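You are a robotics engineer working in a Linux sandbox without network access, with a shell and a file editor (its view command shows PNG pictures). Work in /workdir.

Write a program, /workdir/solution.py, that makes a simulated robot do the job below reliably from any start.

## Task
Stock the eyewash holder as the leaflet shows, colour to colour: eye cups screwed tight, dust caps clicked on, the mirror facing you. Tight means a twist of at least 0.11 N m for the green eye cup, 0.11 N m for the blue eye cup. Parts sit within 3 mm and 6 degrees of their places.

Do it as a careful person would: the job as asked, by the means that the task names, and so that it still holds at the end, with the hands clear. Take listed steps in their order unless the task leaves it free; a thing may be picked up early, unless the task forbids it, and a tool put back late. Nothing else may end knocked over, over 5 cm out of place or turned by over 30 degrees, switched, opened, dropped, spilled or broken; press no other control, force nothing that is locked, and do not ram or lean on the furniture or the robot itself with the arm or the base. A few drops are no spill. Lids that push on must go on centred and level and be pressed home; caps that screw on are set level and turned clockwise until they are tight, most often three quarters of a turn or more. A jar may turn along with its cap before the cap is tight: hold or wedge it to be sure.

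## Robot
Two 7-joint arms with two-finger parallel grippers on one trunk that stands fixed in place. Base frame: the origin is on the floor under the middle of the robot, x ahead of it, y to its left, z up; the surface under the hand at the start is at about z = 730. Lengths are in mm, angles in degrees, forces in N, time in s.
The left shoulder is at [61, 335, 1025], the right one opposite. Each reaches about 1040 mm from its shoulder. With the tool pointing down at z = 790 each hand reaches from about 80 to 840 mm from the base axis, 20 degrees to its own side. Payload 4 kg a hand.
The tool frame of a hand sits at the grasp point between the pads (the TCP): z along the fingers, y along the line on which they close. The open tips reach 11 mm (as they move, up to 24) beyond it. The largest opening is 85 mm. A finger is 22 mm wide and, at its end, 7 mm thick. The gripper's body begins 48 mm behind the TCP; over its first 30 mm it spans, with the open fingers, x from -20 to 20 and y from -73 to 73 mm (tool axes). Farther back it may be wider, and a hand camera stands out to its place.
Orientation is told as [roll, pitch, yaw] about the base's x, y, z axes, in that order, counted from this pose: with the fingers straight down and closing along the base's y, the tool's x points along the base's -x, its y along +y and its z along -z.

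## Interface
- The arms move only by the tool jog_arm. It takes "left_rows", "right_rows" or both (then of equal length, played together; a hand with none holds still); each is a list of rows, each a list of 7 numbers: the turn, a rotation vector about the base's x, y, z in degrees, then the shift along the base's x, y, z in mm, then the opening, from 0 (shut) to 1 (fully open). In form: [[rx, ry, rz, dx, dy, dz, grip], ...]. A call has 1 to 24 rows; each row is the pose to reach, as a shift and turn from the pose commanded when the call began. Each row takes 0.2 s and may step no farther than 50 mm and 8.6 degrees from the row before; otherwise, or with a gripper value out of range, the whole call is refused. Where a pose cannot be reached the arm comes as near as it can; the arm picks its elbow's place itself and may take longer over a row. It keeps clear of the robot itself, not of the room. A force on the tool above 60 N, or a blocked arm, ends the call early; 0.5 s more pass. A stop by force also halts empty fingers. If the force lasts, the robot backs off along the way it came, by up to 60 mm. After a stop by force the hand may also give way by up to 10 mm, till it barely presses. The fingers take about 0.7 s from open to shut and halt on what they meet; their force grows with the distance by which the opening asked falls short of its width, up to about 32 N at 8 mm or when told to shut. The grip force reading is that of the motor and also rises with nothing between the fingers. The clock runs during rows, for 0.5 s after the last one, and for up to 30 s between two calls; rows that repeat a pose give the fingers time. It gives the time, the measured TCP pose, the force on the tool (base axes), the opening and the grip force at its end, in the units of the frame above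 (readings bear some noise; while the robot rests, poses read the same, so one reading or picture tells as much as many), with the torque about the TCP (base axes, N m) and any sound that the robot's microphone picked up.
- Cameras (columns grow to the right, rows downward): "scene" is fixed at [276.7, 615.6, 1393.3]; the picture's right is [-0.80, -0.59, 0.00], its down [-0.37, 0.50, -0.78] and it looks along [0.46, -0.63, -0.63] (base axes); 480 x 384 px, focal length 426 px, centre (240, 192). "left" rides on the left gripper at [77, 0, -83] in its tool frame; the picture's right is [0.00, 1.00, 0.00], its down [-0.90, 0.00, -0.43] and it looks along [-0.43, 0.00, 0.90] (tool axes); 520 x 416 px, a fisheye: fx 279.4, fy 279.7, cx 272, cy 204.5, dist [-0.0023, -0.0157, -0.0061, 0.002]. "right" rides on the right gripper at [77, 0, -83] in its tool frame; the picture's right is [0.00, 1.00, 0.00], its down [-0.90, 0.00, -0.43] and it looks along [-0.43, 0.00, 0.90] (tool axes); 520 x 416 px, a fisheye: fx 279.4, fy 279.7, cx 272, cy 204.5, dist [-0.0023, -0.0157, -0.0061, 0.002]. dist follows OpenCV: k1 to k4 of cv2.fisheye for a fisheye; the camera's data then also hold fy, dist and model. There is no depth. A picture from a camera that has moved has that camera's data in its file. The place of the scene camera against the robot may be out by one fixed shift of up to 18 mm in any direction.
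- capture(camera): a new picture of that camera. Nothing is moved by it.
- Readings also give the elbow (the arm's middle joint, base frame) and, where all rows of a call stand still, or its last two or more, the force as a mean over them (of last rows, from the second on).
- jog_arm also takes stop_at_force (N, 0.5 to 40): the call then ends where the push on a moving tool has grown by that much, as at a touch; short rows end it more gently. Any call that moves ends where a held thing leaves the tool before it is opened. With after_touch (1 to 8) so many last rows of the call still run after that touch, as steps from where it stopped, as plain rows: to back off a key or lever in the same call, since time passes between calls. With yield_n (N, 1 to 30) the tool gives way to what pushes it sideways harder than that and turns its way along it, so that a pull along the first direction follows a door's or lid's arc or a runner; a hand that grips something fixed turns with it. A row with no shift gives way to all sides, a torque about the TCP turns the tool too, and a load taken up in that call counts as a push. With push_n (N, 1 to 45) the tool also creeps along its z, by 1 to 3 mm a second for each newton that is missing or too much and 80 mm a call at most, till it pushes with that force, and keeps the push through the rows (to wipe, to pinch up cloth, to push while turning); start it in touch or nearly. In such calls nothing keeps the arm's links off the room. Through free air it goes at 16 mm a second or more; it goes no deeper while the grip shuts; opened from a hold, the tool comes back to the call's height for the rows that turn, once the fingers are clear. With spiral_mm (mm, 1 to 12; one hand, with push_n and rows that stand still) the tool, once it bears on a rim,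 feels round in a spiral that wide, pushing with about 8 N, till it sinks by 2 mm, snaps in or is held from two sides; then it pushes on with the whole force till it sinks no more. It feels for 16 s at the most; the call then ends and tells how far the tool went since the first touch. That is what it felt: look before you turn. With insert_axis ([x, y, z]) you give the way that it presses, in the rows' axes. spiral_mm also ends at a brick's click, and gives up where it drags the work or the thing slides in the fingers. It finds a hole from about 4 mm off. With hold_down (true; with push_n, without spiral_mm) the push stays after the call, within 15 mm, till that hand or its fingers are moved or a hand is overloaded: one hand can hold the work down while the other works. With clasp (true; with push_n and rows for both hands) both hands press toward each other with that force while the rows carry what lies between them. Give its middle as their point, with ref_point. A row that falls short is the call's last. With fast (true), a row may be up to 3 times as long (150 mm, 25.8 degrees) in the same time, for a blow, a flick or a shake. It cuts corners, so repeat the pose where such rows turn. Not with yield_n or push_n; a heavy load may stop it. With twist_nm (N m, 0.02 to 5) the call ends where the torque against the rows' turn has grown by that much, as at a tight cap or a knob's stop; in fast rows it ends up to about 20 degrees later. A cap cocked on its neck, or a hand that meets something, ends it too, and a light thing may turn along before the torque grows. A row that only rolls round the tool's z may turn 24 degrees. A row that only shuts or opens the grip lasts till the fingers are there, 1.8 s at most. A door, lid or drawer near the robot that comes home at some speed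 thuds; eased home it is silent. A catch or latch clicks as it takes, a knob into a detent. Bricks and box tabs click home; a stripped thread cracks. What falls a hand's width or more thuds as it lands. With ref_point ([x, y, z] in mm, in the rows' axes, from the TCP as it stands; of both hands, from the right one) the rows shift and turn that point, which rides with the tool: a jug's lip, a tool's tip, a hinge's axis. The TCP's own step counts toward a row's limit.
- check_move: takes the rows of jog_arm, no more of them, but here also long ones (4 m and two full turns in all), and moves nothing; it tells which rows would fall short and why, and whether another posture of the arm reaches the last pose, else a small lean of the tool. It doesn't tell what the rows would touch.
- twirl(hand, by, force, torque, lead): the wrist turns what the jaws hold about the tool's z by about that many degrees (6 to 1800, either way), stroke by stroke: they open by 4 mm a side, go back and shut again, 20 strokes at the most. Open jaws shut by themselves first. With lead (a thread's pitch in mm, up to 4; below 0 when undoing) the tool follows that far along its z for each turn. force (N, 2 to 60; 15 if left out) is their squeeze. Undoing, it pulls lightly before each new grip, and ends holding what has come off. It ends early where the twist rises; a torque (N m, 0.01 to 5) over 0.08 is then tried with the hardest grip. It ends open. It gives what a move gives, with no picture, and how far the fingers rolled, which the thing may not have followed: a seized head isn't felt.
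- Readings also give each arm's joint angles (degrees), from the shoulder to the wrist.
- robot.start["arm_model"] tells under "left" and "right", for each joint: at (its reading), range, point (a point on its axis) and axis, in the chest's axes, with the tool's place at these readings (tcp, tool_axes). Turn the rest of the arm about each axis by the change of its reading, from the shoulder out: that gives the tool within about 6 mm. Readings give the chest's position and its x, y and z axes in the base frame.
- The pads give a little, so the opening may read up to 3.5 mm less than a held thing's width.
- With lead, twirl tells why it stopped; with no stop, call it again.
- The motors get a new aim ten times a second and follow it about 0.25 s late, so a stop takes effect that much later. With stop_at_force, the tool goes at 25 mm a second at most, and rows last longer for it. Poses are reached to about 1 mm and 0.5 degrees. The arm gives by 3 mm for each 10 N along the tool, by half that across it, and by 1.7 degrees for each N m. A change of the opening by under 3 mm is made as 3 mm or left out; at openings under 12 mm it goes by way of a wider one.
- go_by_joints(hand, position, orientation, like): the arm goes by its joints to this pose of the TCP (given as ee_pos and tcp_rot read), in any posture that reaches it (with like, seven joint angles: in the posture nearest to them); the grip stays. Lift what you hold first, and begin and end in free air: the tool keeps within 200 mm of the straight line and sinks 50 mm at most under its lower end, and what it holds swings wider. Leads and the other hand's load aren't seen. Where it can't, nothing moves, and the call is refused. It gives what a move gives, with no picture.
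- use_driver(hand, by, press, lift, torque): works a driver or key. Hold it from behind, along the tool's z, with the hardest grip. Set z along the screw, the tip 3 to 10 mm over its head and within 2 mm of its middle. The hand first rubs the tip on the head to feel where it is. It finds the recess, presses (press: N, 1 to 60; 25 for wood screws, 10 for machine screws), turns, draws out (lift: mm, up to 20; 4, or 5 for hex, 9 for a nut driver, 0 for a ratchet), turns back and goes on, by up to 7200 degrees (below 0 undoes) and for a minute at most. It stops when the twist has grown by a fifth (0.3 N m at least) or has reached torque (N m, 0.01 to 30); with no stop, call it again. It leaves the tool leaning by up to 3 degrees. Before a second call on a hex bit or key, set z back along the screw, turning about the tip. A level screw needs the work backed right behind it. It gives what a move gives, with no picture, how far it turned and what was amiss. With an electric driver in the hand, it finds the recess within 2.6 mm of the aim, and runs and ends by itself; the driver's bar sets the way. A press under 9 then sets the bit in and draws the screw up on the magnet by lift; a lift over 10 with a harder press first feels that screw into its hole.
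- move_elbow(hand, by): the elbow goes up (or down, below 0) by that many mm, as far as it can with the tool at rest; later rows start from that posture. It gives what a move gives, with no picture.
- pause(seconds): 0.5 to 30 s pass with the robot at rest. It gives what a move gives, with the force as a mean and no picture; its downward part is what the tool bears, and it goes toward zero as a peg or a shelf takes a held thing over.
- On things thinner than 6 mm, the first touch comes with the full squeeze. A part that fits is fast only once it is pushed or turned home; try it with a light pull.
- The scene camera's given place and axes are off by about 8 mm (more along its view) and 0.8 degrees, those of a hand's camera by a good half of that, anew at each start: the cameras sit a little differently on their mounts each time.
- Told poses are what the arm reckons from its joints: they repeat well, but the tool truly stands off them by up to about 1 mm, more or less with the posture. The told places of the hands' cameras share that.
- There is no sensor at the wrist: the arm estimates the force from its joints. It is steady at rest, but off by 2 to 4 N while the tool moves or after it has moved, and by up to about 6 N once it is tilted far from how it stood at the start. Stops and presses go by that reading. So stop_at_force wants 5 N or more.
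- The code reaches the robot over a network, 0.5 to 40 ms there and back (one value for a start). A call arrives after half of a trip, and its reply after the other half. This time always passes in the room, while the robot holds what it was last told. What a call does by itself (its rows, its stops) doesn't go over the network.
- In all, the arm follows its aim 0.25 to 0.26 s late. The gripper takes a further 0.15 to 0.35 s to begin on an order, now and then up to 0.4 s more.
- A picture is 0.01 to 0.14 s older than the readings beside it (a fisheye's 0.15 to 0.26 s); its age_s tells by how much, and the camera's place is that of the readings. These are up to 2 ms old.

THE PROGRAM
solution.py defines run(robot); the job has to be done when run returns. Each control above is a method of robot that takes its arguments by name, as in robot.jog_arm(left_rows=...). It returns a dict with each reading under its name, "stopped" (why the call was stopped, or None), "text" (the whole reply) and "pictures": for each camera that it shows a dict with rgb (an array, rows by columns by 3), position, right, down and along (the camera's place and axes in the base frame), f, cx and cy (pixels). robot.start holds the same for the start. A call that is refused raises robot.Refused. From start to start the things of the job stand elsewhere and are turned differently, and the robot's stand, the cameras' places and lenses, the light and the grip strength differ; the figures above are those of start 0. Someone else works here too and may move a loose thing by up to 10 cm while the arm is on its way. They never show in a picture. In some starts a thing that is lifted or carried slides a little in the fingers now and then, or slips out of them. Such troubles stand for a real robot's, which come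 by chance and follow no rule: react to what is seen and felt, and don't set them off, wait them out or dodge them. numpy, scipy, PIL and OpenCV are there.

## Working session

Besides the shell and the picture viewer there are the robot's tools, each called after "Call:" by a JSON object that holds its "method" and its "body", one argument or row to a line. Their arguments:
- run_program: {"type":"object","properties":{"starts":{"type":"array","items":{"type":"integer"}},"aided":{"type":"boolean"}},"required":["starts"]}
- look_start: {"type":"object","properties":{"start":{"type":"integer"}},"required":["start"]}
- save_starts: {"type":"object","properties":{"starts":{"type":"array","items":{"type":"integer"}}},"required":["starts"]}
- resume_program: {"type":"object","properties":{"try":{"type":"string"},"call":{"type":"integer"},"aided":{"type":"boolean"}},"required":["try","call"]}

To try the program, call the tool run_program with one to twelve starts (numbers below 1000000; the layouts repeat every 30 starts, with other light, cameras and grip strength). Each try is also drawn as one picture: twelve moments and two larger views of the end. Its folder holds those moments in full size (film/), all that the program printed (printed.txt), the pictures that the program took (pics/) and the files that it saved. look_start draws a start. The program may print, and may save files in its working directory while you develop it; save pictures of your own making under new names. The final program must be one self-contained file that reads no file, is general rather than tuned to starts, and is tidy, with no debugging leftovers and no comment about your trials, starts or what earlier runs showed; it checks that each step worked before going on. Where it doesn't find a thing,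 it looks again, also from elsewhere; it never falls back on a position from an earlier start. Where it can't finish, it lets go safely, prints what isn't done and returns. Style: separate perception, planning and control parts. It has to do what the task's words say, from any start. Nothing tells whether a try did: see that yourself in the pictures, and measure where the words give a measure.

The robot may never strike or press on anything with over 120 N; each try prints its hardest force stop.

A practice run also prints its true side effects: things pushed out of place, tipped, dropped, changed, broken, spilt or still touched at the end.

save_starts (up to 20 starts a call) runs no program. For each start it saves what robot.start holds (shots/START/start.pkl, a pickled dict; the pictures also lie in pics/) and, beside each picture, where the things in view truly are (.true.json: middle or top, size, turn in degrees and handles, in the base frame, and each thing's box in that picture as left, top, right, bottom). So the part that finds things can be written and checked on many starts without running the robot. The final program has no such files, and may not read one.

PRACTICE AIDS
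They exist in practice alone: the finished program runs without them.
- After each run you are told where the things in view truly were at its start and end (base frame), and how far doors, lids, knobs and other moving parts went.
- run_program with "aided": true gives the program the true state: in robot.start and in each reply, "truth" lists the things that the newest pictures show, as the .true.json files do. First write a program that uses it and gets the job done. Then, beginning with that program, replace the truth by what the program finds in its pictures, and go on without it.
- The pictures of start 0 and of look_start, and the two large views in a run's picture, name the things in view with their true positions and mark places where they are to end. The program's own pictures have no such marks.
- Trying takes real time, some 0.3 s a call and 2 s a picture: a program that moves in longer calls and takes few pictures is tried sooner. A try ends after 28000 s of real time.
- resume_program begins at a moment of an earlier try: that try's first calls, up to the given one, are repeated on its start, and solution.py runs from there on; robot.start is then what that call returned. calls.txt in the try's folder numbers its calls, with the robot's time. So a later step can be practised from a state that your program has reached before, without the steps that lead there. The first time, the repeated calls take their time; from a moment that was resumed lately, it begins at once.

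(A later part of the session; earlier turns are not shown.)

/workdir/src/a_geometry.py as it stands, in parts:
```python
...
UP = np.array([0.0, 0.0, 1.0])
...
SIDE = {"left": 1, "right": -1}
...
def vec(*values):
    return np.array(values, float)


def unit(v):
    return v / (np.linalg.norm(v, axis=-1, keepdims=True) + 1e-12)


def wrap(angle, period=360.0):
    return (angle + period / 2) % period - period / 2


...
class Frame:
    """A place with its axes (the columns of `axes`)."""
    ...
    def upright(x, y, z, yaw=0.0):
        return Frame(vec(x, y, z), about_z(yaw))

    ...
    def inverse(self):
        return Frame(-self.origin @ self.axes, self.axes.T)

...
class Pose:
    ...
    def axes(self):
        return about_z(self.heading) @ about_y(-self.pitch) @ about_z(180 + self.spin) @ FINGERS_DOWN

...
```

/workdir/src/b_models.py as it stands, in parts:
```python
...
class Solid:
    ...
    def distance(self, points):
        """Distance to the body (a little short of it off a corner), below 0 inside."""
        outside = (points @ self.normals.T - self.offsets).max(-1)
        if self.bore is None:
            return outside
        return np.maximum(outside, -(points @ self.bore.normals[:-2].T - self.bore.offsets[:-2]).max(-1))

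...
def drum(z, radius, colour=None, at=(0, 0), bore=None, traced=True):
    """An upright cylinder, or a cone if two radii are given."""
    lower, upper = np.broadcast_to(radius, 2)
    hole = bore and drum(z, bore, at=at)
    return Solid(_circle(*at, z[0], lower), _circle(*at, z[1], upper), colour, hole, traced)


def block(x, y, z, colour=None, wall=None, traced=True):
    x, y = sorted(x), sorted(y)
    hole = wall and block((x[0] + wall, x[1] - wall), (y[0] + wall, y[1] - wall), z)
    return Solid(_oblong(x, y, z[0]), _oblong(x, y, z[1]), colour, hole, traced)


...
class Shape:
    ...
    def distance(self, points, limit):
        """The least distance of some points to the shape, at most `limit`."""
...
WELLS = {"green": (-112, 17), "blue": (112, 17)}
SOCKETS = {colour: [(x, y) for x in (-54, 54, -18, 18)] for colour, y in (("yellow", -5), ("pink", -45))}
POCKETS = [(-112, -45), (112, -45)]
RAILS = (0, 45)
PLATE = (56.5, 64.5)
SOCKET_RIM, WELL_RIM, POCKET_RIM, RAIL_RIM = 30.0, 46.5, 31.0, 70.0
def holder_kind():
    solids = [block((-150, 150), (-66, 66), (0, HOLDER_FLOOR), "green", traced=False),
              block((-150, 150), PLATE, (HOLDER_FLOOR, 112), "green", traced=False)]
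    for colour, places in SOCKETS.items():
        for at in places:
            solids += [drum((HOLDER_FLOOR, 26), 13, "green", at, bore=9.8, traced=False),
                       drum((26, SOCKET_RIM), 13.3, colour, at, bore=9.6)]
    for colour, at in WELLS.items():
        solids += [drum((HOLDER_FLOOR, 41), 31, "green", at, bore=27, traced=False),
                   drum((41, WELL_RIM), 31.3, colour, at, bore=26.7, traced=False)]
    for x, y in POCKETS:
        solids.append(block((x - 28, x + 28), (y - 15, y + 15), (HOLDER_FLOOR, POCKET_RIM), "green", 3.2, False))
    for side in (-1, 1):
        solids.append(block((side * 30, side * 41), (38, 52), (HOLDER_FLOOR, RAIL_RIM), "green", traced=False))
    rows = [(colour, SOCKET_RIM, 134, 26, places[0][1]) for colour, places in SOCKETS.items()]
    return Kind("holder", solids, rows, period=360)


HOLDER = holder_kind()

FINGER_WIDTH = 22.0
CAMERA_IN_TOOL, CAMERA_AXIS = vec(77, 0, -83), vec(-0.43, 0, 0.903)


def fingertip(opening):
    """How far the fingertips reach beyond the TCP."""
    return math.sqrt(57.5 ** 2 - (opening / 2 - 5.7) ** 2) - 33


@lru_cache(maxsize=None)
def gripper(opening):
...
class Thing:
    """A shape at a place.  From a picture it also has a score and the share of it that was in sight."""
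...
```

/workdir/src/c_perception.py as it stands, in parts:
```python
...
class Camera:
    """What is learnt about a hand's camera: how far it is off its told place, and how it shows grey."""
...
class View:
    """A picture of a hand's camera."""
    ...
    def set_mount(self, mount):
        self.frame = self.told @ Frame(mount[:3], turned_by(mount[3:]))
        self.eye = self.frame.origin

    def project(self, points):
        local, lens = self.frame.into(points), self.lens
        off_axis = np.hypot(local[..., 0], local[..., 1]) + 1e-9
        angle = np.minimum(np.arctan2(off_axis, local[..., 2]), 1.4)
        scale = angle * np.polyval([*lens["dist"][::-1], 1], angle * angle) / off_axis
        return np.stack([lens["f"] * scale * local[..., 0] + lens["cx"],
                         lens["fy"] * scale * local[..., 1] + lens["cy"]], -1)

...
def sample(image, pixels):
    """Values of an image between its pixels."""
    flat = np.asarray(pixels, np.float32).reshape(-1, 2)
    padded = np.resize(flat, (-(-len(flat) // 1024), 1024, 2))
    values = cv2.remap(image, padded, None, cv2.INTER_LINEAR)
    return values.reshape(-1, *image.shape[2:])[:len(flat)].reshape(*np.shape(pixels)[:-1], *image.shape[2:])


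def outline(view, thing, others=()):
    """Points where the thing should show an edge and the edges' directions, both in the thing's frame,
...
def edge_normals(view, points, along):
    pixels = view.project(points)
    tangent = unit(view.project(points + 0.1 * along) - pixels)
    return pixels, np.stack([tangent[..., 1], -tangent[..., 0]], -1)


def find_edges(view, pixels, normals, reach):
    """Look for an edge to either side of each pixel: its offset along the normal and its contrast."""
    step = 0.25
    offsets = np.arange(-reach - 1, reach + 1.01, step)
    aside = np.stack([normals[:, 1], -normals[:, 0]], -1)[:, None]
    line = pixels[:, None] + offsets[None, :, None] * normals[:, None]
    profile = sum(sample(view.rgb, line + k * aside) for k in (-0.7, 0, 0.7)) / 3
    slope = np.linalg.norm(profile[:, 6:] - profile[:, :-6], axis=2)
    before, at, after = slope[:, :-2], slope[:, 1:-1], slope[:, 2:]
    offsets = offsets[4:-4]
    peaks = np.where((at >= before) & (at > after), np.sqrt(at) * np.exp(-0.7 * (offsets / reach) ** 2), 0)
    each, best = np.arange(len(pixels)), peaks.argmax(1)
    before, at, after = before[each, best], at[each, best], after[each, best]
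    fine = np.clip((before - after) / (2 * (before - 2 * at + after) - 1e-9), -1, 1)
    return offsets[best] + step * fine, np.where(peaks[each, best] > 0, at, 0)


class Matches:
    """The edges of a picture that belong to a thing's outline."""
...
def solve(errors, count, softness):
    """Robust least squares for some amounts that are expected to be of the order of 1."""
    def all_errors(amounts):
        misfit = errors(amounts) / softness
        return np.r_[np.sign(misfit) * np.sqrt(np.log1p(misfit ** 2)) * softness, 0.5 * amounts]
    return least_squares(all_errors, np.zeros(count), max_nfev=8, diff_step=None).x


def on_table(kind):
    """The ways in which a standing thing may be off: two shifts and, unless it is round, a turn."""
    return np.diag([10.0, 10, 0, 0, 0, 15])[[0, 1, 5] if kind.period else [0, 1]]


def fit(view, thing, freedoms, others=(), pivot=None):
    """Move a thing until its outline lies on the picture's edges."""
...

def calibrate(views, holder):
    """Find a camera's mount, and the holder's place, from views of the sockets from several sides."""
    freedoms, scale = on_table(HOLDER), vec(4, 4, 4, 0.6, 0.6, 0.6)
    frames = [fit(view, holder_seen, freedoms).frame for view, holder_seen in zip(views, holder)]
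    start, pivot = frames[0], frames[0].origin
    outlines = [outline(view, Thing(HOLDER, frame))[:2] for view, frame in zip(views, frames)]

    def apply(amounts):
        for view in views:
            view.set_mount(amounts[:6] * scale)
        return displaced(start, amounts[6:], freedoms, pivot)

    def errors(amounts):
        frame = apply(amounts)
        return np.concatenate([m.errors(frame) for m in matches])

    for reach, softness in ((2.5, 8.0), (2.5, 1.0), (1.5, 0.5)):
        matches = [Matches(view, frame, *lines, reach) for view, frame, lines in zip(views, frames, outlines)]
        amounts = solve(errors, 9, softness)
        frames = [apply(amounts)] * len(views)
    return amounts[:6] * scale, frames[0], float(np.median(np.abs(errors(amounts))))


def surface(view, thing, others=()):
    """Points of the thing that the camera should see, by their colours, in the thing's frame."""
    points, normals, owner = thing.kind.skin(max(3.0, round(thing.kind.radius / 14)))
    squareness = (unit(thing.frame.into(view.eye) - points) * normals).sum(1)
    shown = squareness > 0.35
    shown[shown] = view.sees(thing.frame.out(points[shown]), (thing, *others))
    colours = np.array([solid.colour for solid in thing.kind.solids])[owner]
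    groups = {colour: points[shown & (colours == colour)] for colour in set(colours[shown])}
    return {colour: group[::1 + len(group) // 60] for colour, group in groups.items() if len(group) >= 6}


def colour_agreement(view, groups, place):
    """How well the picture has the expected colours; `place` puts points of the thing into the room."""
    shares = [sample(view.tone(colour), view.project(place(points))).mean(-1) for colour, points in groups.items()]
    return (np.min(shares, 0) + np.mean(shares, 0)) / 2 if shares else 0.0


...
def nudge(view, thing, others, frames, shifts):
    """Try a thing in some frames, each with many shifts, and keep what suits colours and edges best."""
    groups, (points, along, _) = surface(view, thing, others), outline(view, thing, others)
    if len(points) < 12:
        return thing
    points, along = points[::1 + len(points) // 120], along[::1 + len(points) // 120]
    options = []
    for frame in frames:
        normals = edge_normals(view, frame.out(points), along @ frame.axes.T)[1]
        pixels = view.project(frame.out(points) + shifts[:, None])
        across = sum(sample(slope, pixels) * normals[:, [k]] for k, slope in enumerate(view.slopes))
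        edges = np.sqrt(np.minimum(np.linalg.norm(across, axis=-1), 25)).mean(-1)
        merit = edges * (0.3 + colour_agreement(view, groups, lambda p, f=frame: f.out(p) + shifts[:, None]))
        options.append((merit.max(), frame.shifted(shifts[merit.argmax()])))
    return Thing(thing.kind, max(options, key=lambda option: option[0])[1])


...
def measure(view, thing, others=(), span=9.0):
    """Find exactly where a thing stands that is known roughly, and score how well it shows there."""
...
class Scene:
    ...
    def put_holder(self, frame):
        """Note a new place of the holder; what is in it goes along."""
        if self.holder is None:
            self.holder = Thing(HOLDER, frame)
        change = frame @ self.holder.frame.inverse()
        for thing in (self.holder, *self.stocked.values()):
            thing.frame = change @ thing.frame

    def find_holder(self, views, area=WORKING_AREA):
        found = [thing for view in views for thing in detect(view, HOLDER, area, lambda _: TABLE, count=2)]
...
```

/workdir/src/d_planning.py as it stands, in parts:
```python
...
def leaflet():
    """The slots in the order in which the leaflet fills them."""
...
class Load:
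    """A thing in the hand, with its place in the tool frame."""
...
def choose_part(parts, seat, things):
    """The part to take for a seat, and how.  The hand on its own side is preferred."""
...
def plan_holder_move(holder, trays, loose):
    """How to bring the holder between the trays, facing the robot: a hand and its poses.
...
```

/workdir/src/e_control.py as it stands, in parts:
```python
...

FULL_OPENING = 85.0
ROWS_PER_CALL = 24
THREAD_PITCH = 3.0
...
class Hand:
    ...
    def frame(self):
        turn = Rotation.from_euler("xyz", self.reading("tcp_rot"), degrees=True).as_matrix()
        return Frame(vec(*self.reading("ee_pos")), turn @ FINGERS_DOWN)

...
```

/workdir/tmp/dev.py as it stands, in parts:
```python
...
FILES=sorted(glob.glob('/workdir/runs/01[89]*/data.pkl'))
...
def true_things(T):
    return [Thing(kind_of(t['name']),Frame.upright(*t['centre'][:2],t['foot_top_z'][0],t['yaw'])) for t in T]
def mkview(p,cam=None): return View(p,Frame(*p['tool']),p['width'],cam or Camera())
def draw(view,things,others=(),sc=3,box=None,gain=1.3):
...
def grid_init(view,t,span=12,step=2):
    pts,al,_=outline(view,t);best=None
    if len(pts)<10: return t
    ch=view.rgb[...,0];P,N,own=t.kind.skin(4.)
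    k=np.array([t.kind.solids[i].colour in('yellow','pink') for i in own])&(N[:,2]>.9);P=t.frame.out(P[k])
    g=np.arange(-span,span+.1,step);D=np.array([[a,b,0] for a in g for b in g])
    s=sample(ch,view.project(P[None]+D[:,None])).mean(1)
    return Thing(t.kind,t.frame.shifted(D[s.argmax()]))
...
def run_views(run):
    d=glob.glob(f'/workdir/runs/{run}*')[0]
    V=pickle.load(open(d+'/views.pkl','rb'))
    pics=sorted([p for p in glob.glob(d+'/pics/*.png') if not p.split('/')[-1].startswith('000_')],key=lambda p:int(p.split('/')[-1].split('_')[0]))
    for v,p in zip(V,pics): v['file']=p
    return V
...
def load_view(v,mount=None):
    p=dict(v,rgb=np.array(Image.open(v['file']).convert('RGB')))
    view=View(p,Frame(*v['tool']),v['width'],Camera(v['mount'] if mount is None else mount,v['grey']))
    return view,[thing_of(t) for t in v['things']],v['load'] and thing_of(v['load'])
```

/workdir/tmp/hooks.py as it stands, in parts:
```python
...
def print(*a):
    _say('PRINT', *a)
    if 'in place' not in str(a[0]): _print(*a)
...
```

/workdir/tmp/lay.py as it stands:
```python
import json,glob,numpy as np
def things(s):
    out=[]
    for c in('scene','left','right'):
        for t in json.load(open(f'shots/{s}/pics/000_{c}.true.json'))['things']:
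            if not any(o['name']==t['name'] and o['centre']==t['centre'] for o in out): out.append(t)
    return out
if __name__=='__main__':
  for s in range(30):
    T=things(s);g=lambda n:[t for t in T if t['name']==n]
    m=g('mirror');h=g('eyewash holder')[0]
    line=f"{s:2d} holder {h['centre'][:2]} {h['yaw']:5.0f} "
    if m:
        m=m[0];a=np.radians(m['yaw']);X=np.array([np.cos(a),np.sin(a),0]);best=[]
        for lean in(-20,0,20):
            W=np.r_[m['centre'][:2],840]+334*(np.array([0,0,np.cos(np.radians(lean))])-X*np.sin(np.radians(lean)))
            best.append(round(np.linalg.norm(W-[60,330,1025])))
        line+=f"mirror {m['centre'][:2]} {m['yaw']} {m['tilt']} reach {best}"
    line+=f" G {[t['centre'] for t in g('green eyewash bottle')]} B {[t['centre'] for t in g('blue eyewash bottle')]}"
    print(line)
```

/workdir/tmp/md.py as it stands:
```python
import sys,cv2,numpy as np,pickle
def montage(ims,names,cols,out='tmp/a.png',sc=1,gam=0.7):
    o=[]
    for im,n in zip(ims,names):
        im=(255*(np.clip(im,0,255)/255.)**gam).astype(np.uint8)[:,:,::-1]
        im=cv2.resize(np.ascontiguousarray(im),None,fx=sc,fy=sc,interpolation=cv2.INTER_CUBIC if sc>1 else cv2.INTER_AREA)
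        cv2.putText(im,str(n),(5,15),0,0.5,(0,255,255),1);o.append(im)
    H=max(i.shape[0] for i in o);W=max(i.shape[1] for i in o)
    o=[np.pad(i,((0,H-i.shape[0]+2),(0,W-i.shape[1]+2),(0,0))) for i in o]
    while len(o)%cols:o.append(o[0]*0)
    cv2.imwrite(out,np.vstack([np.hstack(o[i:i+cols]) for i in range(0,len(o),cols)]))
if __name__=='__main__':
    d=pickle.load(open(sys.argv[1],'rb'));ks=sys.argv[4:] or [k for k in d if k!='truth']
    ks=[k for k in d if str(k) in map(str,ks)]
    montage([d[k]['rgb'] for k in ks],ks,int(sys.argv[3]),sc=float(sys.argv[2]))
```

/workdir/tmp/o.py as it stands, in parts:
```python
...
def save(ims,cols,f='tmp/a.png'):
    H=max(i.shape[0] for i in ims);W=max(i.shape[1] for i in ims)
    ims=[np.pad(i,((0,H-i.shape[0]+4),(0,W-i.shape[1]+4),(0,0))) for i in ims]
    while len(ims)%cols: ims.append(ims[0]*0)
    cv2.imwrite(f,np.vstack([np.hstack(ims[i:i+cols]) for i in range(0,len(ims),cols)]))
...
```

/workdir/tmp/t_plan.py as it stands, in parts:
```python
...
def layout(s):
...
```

```bash
cd /workdir && export OMP_NUM_THREADS=1; python - <<'EOF'
import re
p='src/c_perception.py';s=open(p).read()
a=s.index('def calibrate(views, holder):');b=s.index('def surface(')
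s=s[:a]+'''def calibrate(views):
    """Find how far a camera is off its told place from where it sees the open gripper; give the misfit too.

    In the mean of several pictures the gripper stays sharp while the background fades.
    """
    picture = dict(views[0].lens, rgb=np.mean([view.lens["rgb"] for view in views], 0))
    view = View(picture, views[0].tool, FULL_OPENING, Camera())
    ends = np.vstack([GRIPPER_EDGES, GRIPPER_EDGES * [1, -1, 1]])
    points = np.linspace(ends[:, 0], ends[:, 1], 10).reshape(-1, 3)
    along = np.tile(unit(ends[:, 1] - ends[:, 0]), (10, 1))
    shifts = np.mgrid[-9:9.1:0.9, -9:9.1:0.9, -15:15.1:1.5].reshape(3, -1).T
    contrast = edge_contrast(view, view.tool, points[::3], along[::3], -shifts @ view.told.axes.T)
    view.set_mount(np.r_[shifts[contrast.argmax()], 0, 0, 0])
    scale = vec(4, 4, 4, 0.4, 0.4, 0.4)

    def errors(amounts):
        view.set_mount(amounts * scale)
        return matches.errors(view.tool)

    for reach, softness in ((3.0, 3.0), (2.0, 0.5), (1.5, 0.4)):
        matches = Matches(view, view.tool, points, along, reach)
        found = solve(errors, 6, softness)
        misfit = float(np.median(np.abs(errors(found))))
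    return found * scale, misfit


'''+s[b:]
s=s.replace('''def find_edges(view''','''def edge_contrast(view, frame, points, along, shifts):
    """For each shift of an outline: how much contrast the picture has across it."""
    normals = edge_normals(view, frame.out(points), along @ frame.axes.T)[1]
    pixels = view.project(frame.out(points) + shifts[:, None])
    across = sum(sample(slope, pixels) * normals[:, [k]] for k, slope in enumerate(view.slopes))
    return np.sqrt(np.minimum(np.linalg.norm(across, axis=-1), 25)).mean(-1)


def find_edges(view''')
s=s.replace('''        normals = edge_normals(view, frame.out(points), along @ frame.axes.T)[1]
        pixels = view.project(frame.out(points) + shifts[:, None])
        across = sum(sample(slope, pixels) * normals[:, [k]] for k, slope in enumerate(view.slopes))
        edges = np.sqrt(np.minimum(np.linalg.norm(across, axis=-1), 25)).mean(-1)
        merit = edges * (0.3 + colour_agreement(view, groups, lambda p, f=frame: f.out(p) + shifts[:, None]))
''','''        agreement = colour_agreement(view, groups, lambda p, f=frame: f.out(p) + shifts[:, None])
        merit = edge_contrast(view, frame, points, along, shifts) * (0.3 + agreement)
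''')
s=s.replace('''        if self.holder is None:
            self.holder = Thing(HOLDER, frame)
        change = frame @ self.holder.frame.inverse()
        for thing in (self.holder, *self.stocked.values()):
            thing.frame = change @ thing.frame
''','''        if self.holder is None:
            self.holder = Thing(HOLDER, frame)
        change = frame @ self.holder.frame.inverse()
        for thing in (self.holder, *self.stocked.values()):
            moved = change @ thing.frame
            thing.frame = Frame.upright(*moved.origin, moved.yaw)
''')
open(p,'w').write(s)
p='src/b_models.py';s=open(p).read()
s=s.replace('''FINGER_WIDTH = 22.0
''','''FULL_OPENING, FINGER_WIDTH = 85.0, 22.0
''').replace('''vec(-0.43, 0, 0.903)
''','''vec(-0.43, 0, 0.903)

# Straight edges on one side of the fully open gripper, in the tool frame: pad, links and palm.
GRIPPER_EDGES = np.array([
    [(11, 43.87, 5), (11, 43.8, -26)], [(11, 48.92, 5), (11, 48.97, -26)], [(11, 44.8, -26.5), (11, 48.1, -26.54)],
    [(7, 42.46, 10.85), (-7, 42.44, 10.82)], [(-10.88, 42.5, 6), (-10.91, 42.45, -25)],
    [(12.4, 72.67, -43.1), (12.2, 70.91, -58.11)], [(7, 66.11, -33.1), (6.93, 61.56, -31.36)],
    [(9.81, 14.98, -48.25), (9.76, 8.38, -48.23)], [(9.83, 5.86, -48.81), (9.62, 1.56, -49.86)]])
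''')
open(p,'w').write(s)
p='src/e_control.py';s=open(p).read();s=s.replace('FULL_OPENING = 85.0\n','');open(p,'w').write(s)
EOF
cat > tmp/t_cal.py <<'EOF'
from dev import *
out={}
for f in FILES:
    d=pickle.load(open(f,'rb'));T=true_things(d['truth']);H=[t for t in T if t.kind is HOLDER][-1]
    for h in 'lr':
        t0=time.time();m,res=calibrate([mkview(d[k]) for k in d if re.match(h+'_s[0-2]',k)]);out[f,h]=m;t0=time.time()-t0
        m2,_=calibrate([mkview(d[k]) for k in d if re.match(h+'_(c\\d|h0)',k)])
        vs=[mkview(d[k],Camera(m)) for k in d if re.match(h+'_(c\\d|h0)',k)]
        per=[fit(v,grid_init(v,H),on_table(HOLDER)) for v in vs];per=[p for p in per if p.score>.4]
        E=np.array([[*(p.frame.origin-H.frame.origin)[:2],wrap(p.frame.yaw-H.frame.yaw)] for p in per])
        if len(E): print(f[-17:-9],h,(m-m2)[3:],'%.2f %.1fs'%(res,t0),E.mean(0),E.std(0))
pickle.dump(out,open('tmp/mounts.pkl','wb'))
EOF
python tmp/t_cal.py
```

```text
8_start0 l [-0.03  0.06  0.05] 0.20 0.1s [ 1.35  0.35 -0.19] [0.35 0.56 0.04]
8_start0 r [0.02 0.04 0.02] 0.10 0.1s [ 1.58 -0.4  -0.42] [0.12 0.32 0.03]
_start28 l [ 0.04 -0.06 -0.07] 0.10 0.1s [ 0.65  1.63 -0.42] [0. 0. 0.]
_start28 r [ 0.02  0.03 -0.01] 0.09 0.1s [ 1.19  0.58 -0.42] [0.23 0.16 0.02]
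8_start7 l [-0.07  0.08  0.02] 0.15 0.1s [-0.35  1.55  0.4 ] [0.26 0.44 0.04]
8_start7 r [-0.01  0.01  0.04] 0.09 0.1s [0.64 2.09 0.46] [0.18 0.41 0.03]
9_start1 l [-0.   -0.16  0.05] 0.15 0.1s [ 0.52 -0.73 -0.42] [0.51 0.53 0.05]
9_start1 r [-0.01 -0.01 -0.1 ] 0.09 0.1s [ 0.28 -1.1  -0.32] [0.44 0.27 0.02]
_start10 l [ 0.22 -0.19  0.02] 0.10 0.1s [ 0.89 -1.38 -0.11] [0.26 0.18 0.02]
_start10 r [0.14 0.   0.01] 0.13 0.1s [ 1.36 -0.95 -0.25] [0.78 0.05 0.01]
_start11 l [0.14 0.04 0.09] 0.11 0.1s [-1.12  0.07 -0.35] [0.59 0.25 0.03]
_start11 r [ 0.05 -0.05  0.04] 0.10 0.1s [-0.81 -1.42 -0.23] [0.36 0.23 0.04]
_start12 l [-0.02  0.1  -0.06] 0.10 0.1s [ 0.94 -0.42 -0.4 ] [0.38 0.16 0.01]
_start12 r [ 0.11 -0.07  0.01] 0.09 0.1s [ 0.28 -1.13 -0.42] [0.16 0.15 0.04]
_start16 l [ 0.02 -0.08 -0.04] 0.08 0.1s [-0.36 -0.92  0.42] [0.4  0.3  0.04]
_start16 r [0.06 0.07 0.06] 0.08 0.1s [ 1.01 -1.01  0.2 ] [0.2  0.18 0.04]
9_start2 l [-0.03 -0.1   0.05] 0.10 0.1s [ 1.14 -0.49 -0.42] [0.18 0.46 0.01]
9_start2 r [-0.16 -0.19  0.02] 0.12 0.1s [ 0.78 -0.33 -0.34] [0.52 0.04 0.02]
_start20 l [-0.19  0.04 -0.07] 0.08 0.1s [-0.16 -0.57  0.56] [0.59 0.55 0.03]
_start20 r [ 0.09 -0.12 -0.01] 0.08 0.1s [-0.52 -1.87  0.39] [0.57 0.5  0.04]
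_start21 l [-0.    0.02  0.11] 0.10 0.1s [-0.13 -0.29 -0.06] [0.2  0.45 0.08]
_start21 r [ 0.05 -0.11 -0.04] 0.13 0.1s [-0.2  -0.35  0.12] [0.23 0.14 0.03]
_start25 l [0.03 0.01 0.01] 0.07 0.1s [0.56 1.37 0.09] [0.26 0.21 0.03]
_start25 r [ 0.02 -0.06  0.  ] 0.09 0.1s [ 0.23  0.62 -0.1 ] [0.49 0.32 0.03]
9_start3 l [-0.01 -0.02 -0.12] 0.07 0.1s [ 0.   -1.34  0.17] [0.28 0.28 0.03]
9_start3 r [ 0.16  0.02 -0.13] 0.08 0.1s [ 0.04 -0.61  0.17] [0.66 0.54 0.02]
9_start4 l [0.01 0.   0.07] 0.12 0.1s [-0.74 -1.64 -0.09] [0.42 0.27 0.02]
9_start4 r [ 0.06  0.02 -0.08] 0.08 0.1s [-0.29 -0.41 -0.07] [0.35 0.19 0.02]
9_start6 l [-0.06 -0.05 -0.11] 0.09 0.1s [ 0.46  1.4  -0.17] [0.11 0.24 0.01]
9_start6 r [ 0.04 -0.11  0.05] 0.08 0.1s [ 0.59  1.   -0.23] [0.39 0.47 0.03]
```

```bash
cd /workdir && export OMP_NUM_THREADS=1; cat > tmp/t_hold.py <<'EOF'
from dev import *
import copy
V=run_views('020_start3');m={h:calibrate([load_view(v)[0] for v in V[:6] if v['hand']==h])[0] for h in SIDE}
ALL=holder_kind()
for s in ALL.solids: s.traced=True
ims=[]
for i,box in ((31,(90,110,380,200)),(41,(0,150,400,200))):
    view,things,load=load_view(V[i],m[V[i]['hand']]);t=measure(view,things[0],things[1:3])
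    im=draw(view,[Thing(ALL,t.frame)],things[1:3] if i>31 else [],sc=4,box=box,gain=1)
    ims.append(255*(im[:,:1520]/255)**0.6)
Image.fromarray(np.clip(np.vstack(ims),0,255).astype(np.uint8)).save('tmp/a.png')
EOF
python tmp/t_hold.py
```

```text
(no output)
```

View /workdir/tmp/a.png

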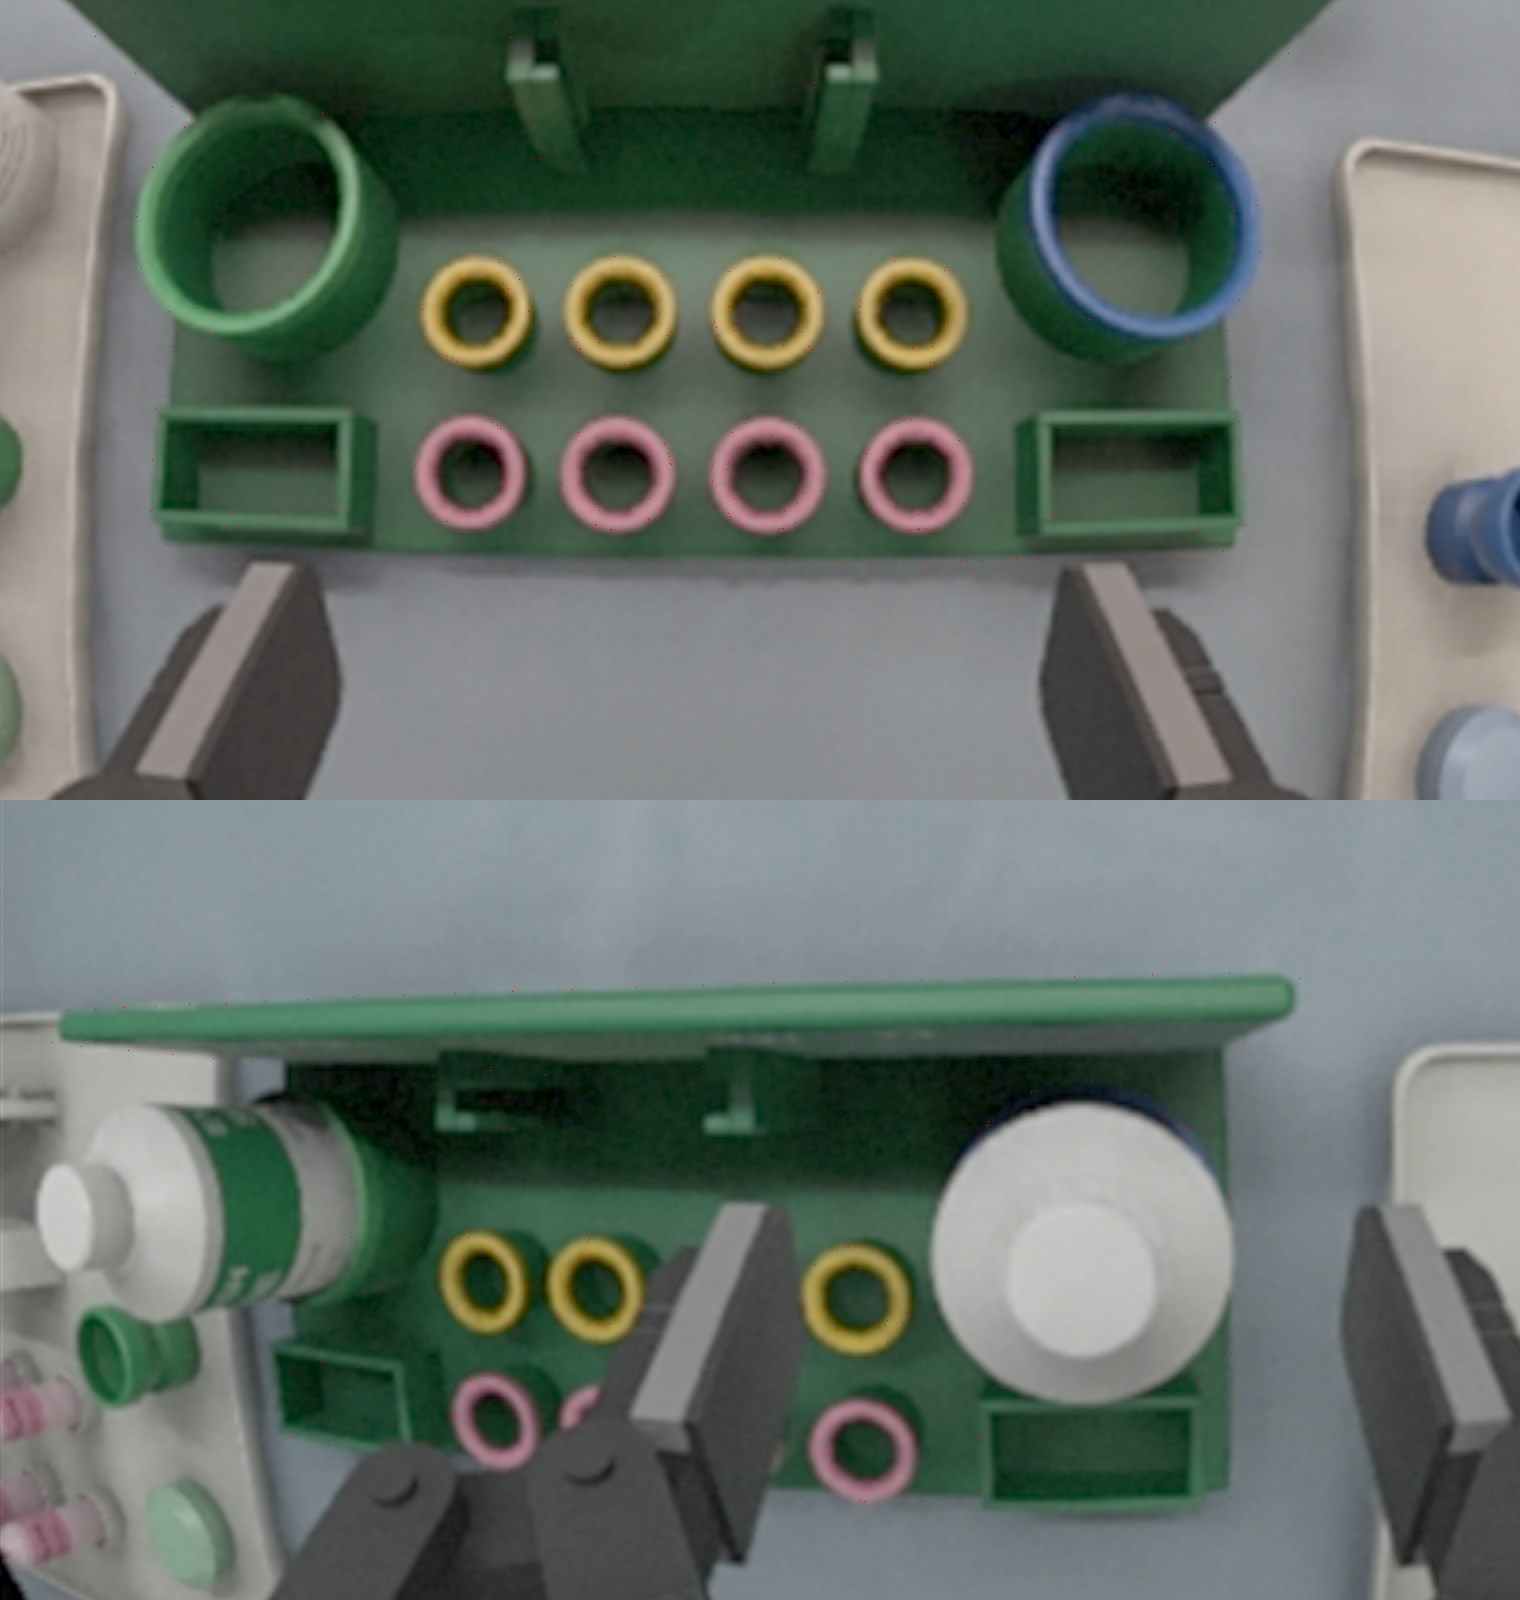

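```bash
cd /workdir && export OMP_NUM_THREADS=1; cat > tmp/t_dim.py <<'EOF'
from dev import *
from collections import defaultdict
M=pickle.load(open('tmp/mounts.pkl','rb'))
def features(kind,P,label):
    """for each point: {param: direction}"""
    out=[{} for _ in P]
    for n,s in enumerate(kind.solids):
        L=label(n)
        if L is None: continue
        on=np.abs(s.distance(P))<0.02;c=s.bottom.mean(0)
        for i in np.where(on)[0]:
            p=P[i];F=out[i]
            for nm,z in (('zlo',s.low[2]),('zhi',s.high[2])):
                if abs(p[2]-z)<1e-3: F['z%.1f'%z if kind is not ALL else L+nm]=UP
            inner=s.bore is not None and abs((p@s.bore.normals[:-2].T-s.bore.offsets[:-2]).max())<0.02;b=s.bore if inner else s
            if len(s.bottom)>4:
                r=unit((p-c)*[1,1,0]);t=(p[2]-s.low[2])/(s.high[2]-s.low[2])
                if abs(b.normals[0,2])>0.01: F[L+('ri' if inner else 'r')+'0']=r*(1-t);F[L+('ri' if inner else 'r')+'1']=r*t
                else: F[L+('ri' if inner else 'r')]=r
                if kind is ALL: F[L+'X']=vec(np.sign(c[0]),0,0)*(abs(c[0])/54 if 'sock' in L else 1);F[L+'Y']=vec(0,1,0)
            else:
                for k in (0,1):
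                    for e,sg in ((b.low[k],-1),(b.high[k],1)):
                        if abs(p[k]-e)<1e-3:
                            sym=k==0 or kind is not ALL
                            F[L+'xy'[k]+('%.1f'%(abs(e) if sym else e))]=np.eye(3)[k]*(np.sign(e) if sym else 1)
    return out
def estimate(kind,items,label,fixed=()):
    rows=[];rhs=[];W=[]
    for v,t,oth in items:
        P,A,_=outline(v,t,oth)
        if len(P)<12: continue
        m=Matches(v,t.frame,P,A,2.0);px=v.project(t.frame.out(P))
        J=np.stack([((v.project(t.frame.out(P+0.01*e))-px)*m.normals).sum(1)/0.01 for e in np.eye(3)],1)
        for F,j,o,w in zip(features(kind,P,label),J,m.offset,m.weight):
            rows.append({k:j@d for k,d in F.items() if k not in fixed});rhs.append(o);W.append(w)
    keys=sorted({k for r in rows for k in r});A=np.array([[r.get(k,0) for k in keys] for r in rows]);b=np.array(rhs);W=np.array(W);x=np.zeros(len(keys))
    for _ in range(10):
        w=W**2/(1+((b-A@x)/0.5)**2);Hh=A.T@(A*w[:,None])+30*np.eye(len(keys));x=np.linalg.solve(Hh,A.T@(w*b))
    r=b-A@x
    print(kind.name,len(items),'; '.join('%s %+.2f (n%d w%.1f e%.2f)'%(k,x[i],(A[:,i]!=0).sum(),W[A[:,i]!=0].mean(),np.median(np.abs(r[A[:,i]!=0]))) for i,k in enumerate(keys) if (A[:,i]!=0).sum()>100))
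ALL=holder_kind()
for s in ALL.solids: s.traced=True
if __name__=='__main__':
  items=[]
  for f in FILES:
    d=pickle.load(open(f,'rb'));T=true_things(d['truth']);H=[t for t in T if t.kind is HOLDER][-1]
    for h in 'lr':
        for k in d:
            if re.match(h+'_(c\\d|h0)',k):
                v=mkview(d[k],Camera(M[f,h]));t=fit(v,H,on_table(HOLDER))
                if t.score>.45: items.append((v,Thing(ALL,t.frame),[o for o in T if o.kind is not HOLDER]))
  def label(n): return 'base' if n==0 else 'plate' if n==1 else ('sockY' if n<10 else 'sockP')+('rim' if n%2 else '') if n<18 else 'well'+('rim' if n%2 else '') if n<22 else 'pocket' if n<24 else 'rail'
  estimate(ALL,items,label)
EOF
time python tmp/t_dim.py | tr ';' '\n' | paste - - | column -t -s$'\t'
```

```text
bash: column: command not found

real	0m9.707s
user	0m9.477s
sys	0m0.232s
```

```bash
cd /workdir && export OMP_NUM_THREADS=1; python tmp/t_dim.py
```

```text
holder 131 basex150.0 -0.42 (n689 w0.9 e0.28); basey-66.0 +1.11 (n2543 w0.9 e0.22); basezhi -0.62 (n3955 w0.9 e0.24); basezlo +0.12 (n239 w0.9 e0.45); platex150.0 -0.95 (n877 w0.9 e0.27); platey56.5 +1.20 (n856 w0.9 e0.27); platey64.5 -0.36 (n1820 w1.0 e0.31); platezhi -1.02 (n1959 w1.0 e0.34); pocketx140.0 -0.28 (n677 w0.8 e0.64); pocketx84.0 +0.15 (n210 w0.9 e0.34); pocketx87.2 -0.10 (n438 w1.0 e0.15); pockety-30.0 -0.11 (n791 w0.9 e0.20); pockety-33.2 +0.20 (n754 w1.0 e0.14); pockety-56.8 -0.21 (n148 w1.0 e0.19); pockety-60.0 +0.03 (n1013 w0.8 e0.57); pocketzhi -0.13 (n3379 w0.9 e0.25); railx30.0 +0.17 (n386 w0.5 e0.70); railx41.0 -0.28 (n598 w0.8 e0.27); raily38.0 +0.23 (n402 w0.7 e0.29); raily52.0 -0.06 (n475 w0.2 e0.89); railzhi -0.21 (n547 w0.6 e0.37); sockPX -0.04 (n3598 w1.0 e0.18); sockPY +0.01 (n3598 w1.0 e0.18); sockPr +0.14 (n1898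 w1.0 e0.17); sockPri -0.34 (n1700 w1.0 e0.20); sockPrimX +0.02 (n10587 w1.0 e0.15); sockPrimY +0.01 (n10587 w1.0 e0.15); sockPrimr -0.03 (n7484 w1.0 e0.14); sockPrimri -0.13 (n3103 w1.0 e0.20); sockPrimzhi -0.64 (n3970 w1.0 e0.13); sockPrimzlo +1.28 (n6542 w1.0 e0.17); sockPzhi +0.24 (n2965 w1.0 e0.16); sockPzlo +0.05 (n394 w1.0 e0.31); sockYX -0.06 (n3656 w1.0 e0.19); sockYY -0.01 (n3656 w1.0 e0.19); sockYr +0.13 (n1854 w1.0 e0.18); sockYri -0.35 (n1802 w1.0 e0.21); sockYrimX +0.01 (n10817 w1.0 e0.16); sockYrimY +0.00 (n10817 w1.0 e0.16); sockYrimr -0.01 (n7570 w1.0 e0.14); sockYrimri -0.13 (n3247 w1.0 e0.21); sockYrimzhi -0.61 (n4073 w1.0 e0.13); sockYrimzlo +1.30 (n6693 w1.0 e0.18); sockYzhi +0.27 (n2919 w1.0 e0.18); sockYzlo +0.04 (n514 w1.0 e0.27); wellX +0.28 (n2131 w0.9 e0.39); wellY +0.04 (n2131 w0.9 e0.39); wellr -0.13 (n1302 w0.8 e0.46); wellri +0.03 (n829 w0.9 e0.33); wellrimX +0.33 (n7489 w0.9 e0.38); wellrimY +0.08 (n7489 w0.9 e0.38); wellrimr -0.19 (n5089 w0.9 e0.34); wellrimri +0.33 (n2400 w1.0 e0.49); wellrimzhi -0.39 (n3550 w0.9 e0.31); wellrimzlo +1.57 (n3866 w0.9 e0.48); wellzhi +0.52 (n1695 w0.9 e0.36)
```

```bash
cd /workdir && export OMP_NUM_THREADS=1; python - <<'EOF'
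p='src/b_models.py';s=open(p).read()
a=s.index('PLATE = (56.5');b=s.index('    rows = [(colour, SOCKET_RIM')
s=s[:a]+'''PLATE = (57.5, 64.3)
SOCKET_RIM, WELL_RIM, POCKET_RIM, RAIL_RIM = 29.4, 46.1, 31.0, 70.0


def holder_kind():
    solids = [block((-149.6, 149.6), (-65, 65), (0, 7.5), "green"), block((-149, 149), PLATE, (7.5, 111), "green")]
    for colour, places in SOCKETS.items():
        for at in places:
            solids += [drum((7.5, 27.4), 13.1, "green", at, bore=9.55, traced=False),
                       drum((27.4, SOCKET_RIM), 13.27, colour, at, bore=9.45)]
    for colour, at in WELLS.items():
        solids += [drum((7.5, 43), 30.9, "green", at, bore=27.1, traced=False),
                   drum((43, WELL_RIM), 31.1, colour, at, bore=27)]
    for x, y in POCKETS:
        solids.append(block((x - 27.9, x + 27.9), (y - 15, y + 15), (7.5, POCKET_RIM), "green", wall=3))
    for side in (-1, 1):
        solids.append(block((side * 30, side * 41), (38, 52), (7.5, RAIL_RIM), "green", traced=False))
'''+s[b:]
open(p,'w').write(s)
EOF
python tmp/t_dim.py | cut -c1-1500; cat tmp/t_plan.py
```

```text
holder 132 basex149.6 +0.01 (n664 w1.0 e0.25); basey-65.0 +0.09 (n2460 w1.0 e0.20); basezhi -0.32 (n3826 w1.0 e0.21); basezlo +0.14 (n261 w1.0 e0.28); platex149.0 -0.28 (n878 w1.0 e0.18); platey57.5 +0.15 (n852 w1.0 e0.18); platey64.3 +0.01 (n1829 w1.0 e0.26); platezhi -0.43 (n1966 w1.0 e0.27); pocketx139.9 -0.18 (n703 w0.8 e0.66); pocketx84.1 +0.13 (n243 w0.8 e0.34); pocketx87.1 -0.01 (n460 w1.0 e0.16); pockety-30.0 -0.14 (n805 w0.9 e0.20); pockety-33.0 +0.00 (n756 w1.0 e0.15); pockety-57.0 -0.06 (n150 w1.0 e0.15); pockety-60.0 +0.02 (n1050 w0.8 e0.58); pocketzhi -0.08 (n3407 w0.9 e0.23); railx30.0 +0.16 (n386 w0.4 e0.69); railx41.0 -0.27 (n599 w0.8 e0.28); raily38.0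 +0.25 (n403 w0.7 e0.28); raily52.0 -0.05 (n486 w0.2 e0.90); railzhi -0.21 (n546 w0.6 e0.35); sockPX -0.02 (n4438 w1.0 e0.16); sockPY +0.01 (n4438 w1.0 e0.16); sockPr +0.08 (n2391 w1.0 e0.14); sockPri -0.24 (n2047 w1.0 e0.19); sockPrimX +0.01 (n13037 w1.0 e0.15); sockPrimY -0.00 (n13037 w1.0 e0.15); sockPrimr +0.06 (n9228 w1.0 e0.13); sockPrimri -0.06 (n3809 w1.0 e0.20); sockPrimzhi -0.44 (n4768 w1.0 e0.14); sockPrimzlo +0.67 (n8240 w1.0 e0.16); sockPzhi +0.04 (n3752 w1.0 e0.15); sockPzlo +0.05 (n417 w1.0 e0.25); sockYX -0.03 (n4661 w1.0 e0.17); sockYY -0.01 (n4661 w1.0 e0.17); sockYr +0.09 (n2462 w1.0 e0.14); sockYri -0.23 (n2199 w1.0 e0.20); sockYrimX -0.01 (n13533 w1.0 e0.15); sockYrimY -0.02 (n13533 w1.0 e0.15); sockYrimr +0.07 (n9570 w1.0 e0.13); sockYrimri -0.05 (n3963 w1.0 e0.21); sockYrimzhi -0.39 (n4920 
from dev import *
from lay import things
def layout(s):
    T=true_things(things(s));trays=[]
    for c,sg in(('pink',1),('yellow',-1)):
        pods=[t for t in T if t.kind is PODS[c]]
        if len(pods)<4:
            f=glob.glob(f'/workdir/runs/01[89]_start{s}/data.pkl')
            if not f: return None
            T=true_things(pickle.load(open(f[0],'rb'))['truth']);pods=[t for t in T if t.kind is PODS[c]][:4]
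        F=Frame.upright(*np.mean([t.frame.origin for t in pods],0),pods[0].frame.yaw);trays.append(Thing(TRAY,F@Frame.upright(32*sg,51,-4)))
        col='green' if sg>0 else 'blue'
        for kind,at in((CUPS[col],(95,57)),(CAPS[col],(91,-17)),(PACK,(-3,83))):
            if not any(t.kind is kind and t.frame.origin[1]*sg>0 for t in T): T.append(Thing(kind,F@Frame.upright(at[0]*sg,at[1],0)))
    H=[t for t in T if t.kind is HOLDER][0]
    return H,trays,[t for t in T if t.kind is not HOLDER]
if __name__=='__main__':
  for s in range(int(sys.argv[1]),30,2):
    L=layout(s)
    if L is None: print(s,'no truth');continue
    H,trays,loose=L;t0=time.time();line=f'{s} cal {[len(calibration_poses(h,H)) for h in SIDE]} '
    try: mv=plan_holder_move(H,trays,loose)
    except Trouble as e: print(s,e);continue
    if mv:
        hand,way=mv;ld=Load(HOLDER,way[0].frame.inverse()@H.frame);H=ld.thing(way[-1].frame);line+=f'{hand[0]} n{len(way)} p{way[0].pitch} h{way[0].heading:.0f}>{way[-1].heading:.0f} {H.frame.origin[:2].round()} '
    line+='%.1fs |'%(time.time()-t0);placed=[];t0=time.time()
    for slot in leaflet():
        seat=H.frame@slot.seat;opts=[]
        for part in [p for p in loose if p.kind is slot.kind]:
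            hand='left' if part.frame.origin[1]>H.frame.origin[1] else 'right'
            tr=plan_transfer(hand,part,seat,[H,*trays,*placed,*[o for o in loose if o is not part]])
            if tr: opts.append((tr.cost+np.linalg.norm(part.frame.origin-seat.origin)/300,tr,part))
        if not opts: line+=f' NONE:{slot.name}';continue
        _,tr,part=min(opts,key=lambda o:o[0]);loose.remove(part);placed.append(Thing(slot.kind,seat))
        line+=f' {tr.pitch},{tr.take:.0f},{tr.put:.0f}:{tr.cost:.0f}'
    print(line,'%.1fs'%(time.time()-t0))
```

```bash
cd /workdir && export OMP_NUM_THREADS=1; python - <<'EOF'
p='tmp/t_plan.py';s=open(p).read()
a=s.index("if __name__")
s=s[:a]+'''if __name__=='__main__':
  for s in (range(int(sys.argv[1]),30,2) if len(sys.argv)==2 else map(int,sys.argv[2:])):
    L=layout(s)
    if L is None: print(s,'no truth');continue
    H,trays,loose=L;t0=time.time();line=f'{s} '
    try: mv=plan_holder_move(H,trays,loose)
    except Trouble as e: print(s,e);continue
    if mv:
        hand,way=mv;ld=Load(HOLDER,way[0].frame.inverse()@H.frame);H=ld.thing(way[-1].frame);line+=f'{hand[0]} n{len(way)} p{way[0].pitch} {H.frame.origin[:2].round()} '
    line+='%.0fs |'%(time.time()-t0);placed=[];t0=time.time()
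    for slot in leaflet():
        seat=H.frame@slot.seat
        parts=[p for p in loose if p.kind is slot.kind]
        if not parts: line+=f' (no {slot.name})';continue
        try: part,tr=choose_part(parts,seat,[H,*trays,*placed,*loose]);line+=f' {tr.hand[0]}{tr.cost:.0f}'
        except Trouble: line+=f' NONE:{slot.name}';part=parts[0]
        loose.remove(part);placed.append(Thing(slot.kind,seat))
    print(line,'%.0fs'%(time.time()-t0),flush=True)
'''
open(p,'w').write(s)
EOF
(python tmp/t_plan.py 0 > tmp/p0.txt 2>&1 &  python tmp/t_plan.py 1 > tmp/p1.txt 2>&1; wait); sort -n tmp/p0.txt tmp/p1.txt
```

```text
0 l n2 p0 [580.  -8.] 0s | l4 r4 l4 r4 l8 r8 l11 r7 r5 r7 r7 l5 l5 l7 l8 l6 r6 6s
1 l n2 p0 [580.  19.] 0s | l4 r4 l4 r4 l8 r8 l11 r9 r5 r7 r9 l5 l5 l8 l8 l9 r8 6s
2 l n4 p15 [600.  21.] 0s | l4 r4 l4 r4 l8 r8 l11 r9 r5 r7 r7 l5 l5 l8 l8 l6 r6 5s
3 l n4 p0 [580. -26.] 0s | l4 r4 l4 r4 l8 r8 l11 r10 r6 r7 r9 l5 l5 l7 l8 l7 r8 5s
4 l n4 p25 [580. -17.] 0s | l4 r4 l4 r4 l8 r8 l11 r8 r5 r7 r7 l5 l5 l7 l7 l6 r6 5s
5 l n4 p0 [580.   4.] 0s | l4 r4 l4 r4 l8 r8 l11 r10 r5 r8 r9 l5 l5 l8 l8 l7 r7 5s
6 r n4 p0 [580. -17.] 0s | l4 r4 l4 r4 l8 r8 l11 r8 r5 r8 r8 l5 l5 l7 l8 l8 r7 5s
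7 r n4 p0 [580. -51.] 0s | l4 r4 l4 r4 l8 r8 l11 r9 r5 r8 r8 l5 l6 l8 l9 l7 r8 5s
8 l n4 p0 [580.  13.] 0s | l4 r4 l4 r4 l8 r8 l11 r8 r5 r9 r8 l5 l6 l8 l9 l7 r8 5s
9 r n4 p0 [580. -31.] 0s | l4 r4 l4 r4 l8 r8 l11 r7 r5 r9 r8 l5 l5 l8 l8 l7 r9 5s
10 l n4 p0 [580.  67.] 0s | l4 r4 l4 r4 l8 r8 l11 r6 r5 r7 r6 l5 l5 l8 l8 l9 r6 5s
11 l n4 p0 [580.   7.] 0s | l4 r4 l4 r4 l8 r8 l11 r10 r5 r7 r8 l5 l5 l7 l8 l7 r7 5s
12 r n4 p0 [580. -82.] 0s | l4 r4 l4 r4 l8 r8 l11 r9 r5 r8 r8 l5 l5 l8 l9 l7 r8 5s
13 r n4 p0 [570. -81.] 0s | l4 r4 l4 r4 l8 r8 l11 r6 r5 r9 r8 l5 l5 l7 l7 l6 r11 5s
14 r n2 p0 [580. -29.] 0s | l4 r4 l4 r4 l8 r8 l11 r6 r5 r8 r7 l5 l5 l8 l8 l6 r11 5s
15 l n4 p0 [580.  25.] 0s | l4 r4 l4 r4 l8 r8 l11 r10 r5 r7 r8 l6 l6 l8 l9 l9 r7 5s
16 l n2 p15 [580.  -1.] 0s | l4 r4 l4 r4 l8 r8 l13 r7 r5 r7 r8 l5 l5 l7 l8 l7 r6 5s
17 r n4 p15 [610.  39.] 0s | l4 r4 l4 r4 l8 r8 l11 r9 r5 r6 r6 l5 l5 l8 l8 l7 r6 5s
18 r n4 p25 [580.  19.] 0s | l4 r4 l4 r4 l8 r8 l11 r9 r5 r7 r7 l5 l5 l7 l7 l6 r6 6s
19 0s | l4 r4 l4 r4 l8 r8 l11 r7 r5 r7 r8 l5 l5 l7 l8 l6 r6 5s
20 r n2 p0 [580. -96.] 0s | l4 r4 l4 r4 l8 r8 l11 r8 r5 r8 r8 l5 l5 l6 l8 l7 r8 5s
21 l n2 p0 [580.  16.] 0s | l4 r4 l4 r4 l8 r8 l12 r6 r5 r9 r8 l5 l5 l7 l8 l9 r11 6s
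22 r n4 p0 [580. -35.] 0s | l4 r4 l4 r4 l8 r8 l11 r7 r5 r8 r7 l5 l5 l7 l8 l6 r7 6s
23 l n2 p0 [580.  10.] 0s | l4 r4 l4 r4 l8 r8 l11 r7 r5 r7 r8 l5 l5 l8 l8 l8 r6 5s
24 r n4 p0 [580. -23.] 0s | l4 r4 l4 r4 l8 r8 l11 r6 r5 r8 r7 l5 l5 l7 l8 l6 r11 6s
25 r n4 p0 [580. -57.] 0s | l4 r4 l4 r4 l8 r8 l11 r10 r5 r8 r9 l5 l5 l7 l9 l7 r7 5s
26 l n4 p0 [580.  -3.] 0s | l4 r4 l4 r4 l8 r8 l11 r8 r5 r7 r7 l5 l5 l8 l8 l7 r6 6s
27 l n4 p0 [580. -10.] 0s | l4 r4 l4 r4 l8 r8 l11 r9 r8 r8 r9 l5 l5 l7 l8 l7 r9 5s
28 r n4 p0 [ 570. -132.] 0s | l4 r4 l4 r4 l8 r8 l12 r6 r5 r9 r8 l5 l5 l7 l7 l6 r12 6s
29 l n2 p0 [580. -39.] 0s | l4 r4 l4 r4 l8 r8 l11 r7 r5 r8 r8 l5 l5 l7 l7 l6 r8 5s
```

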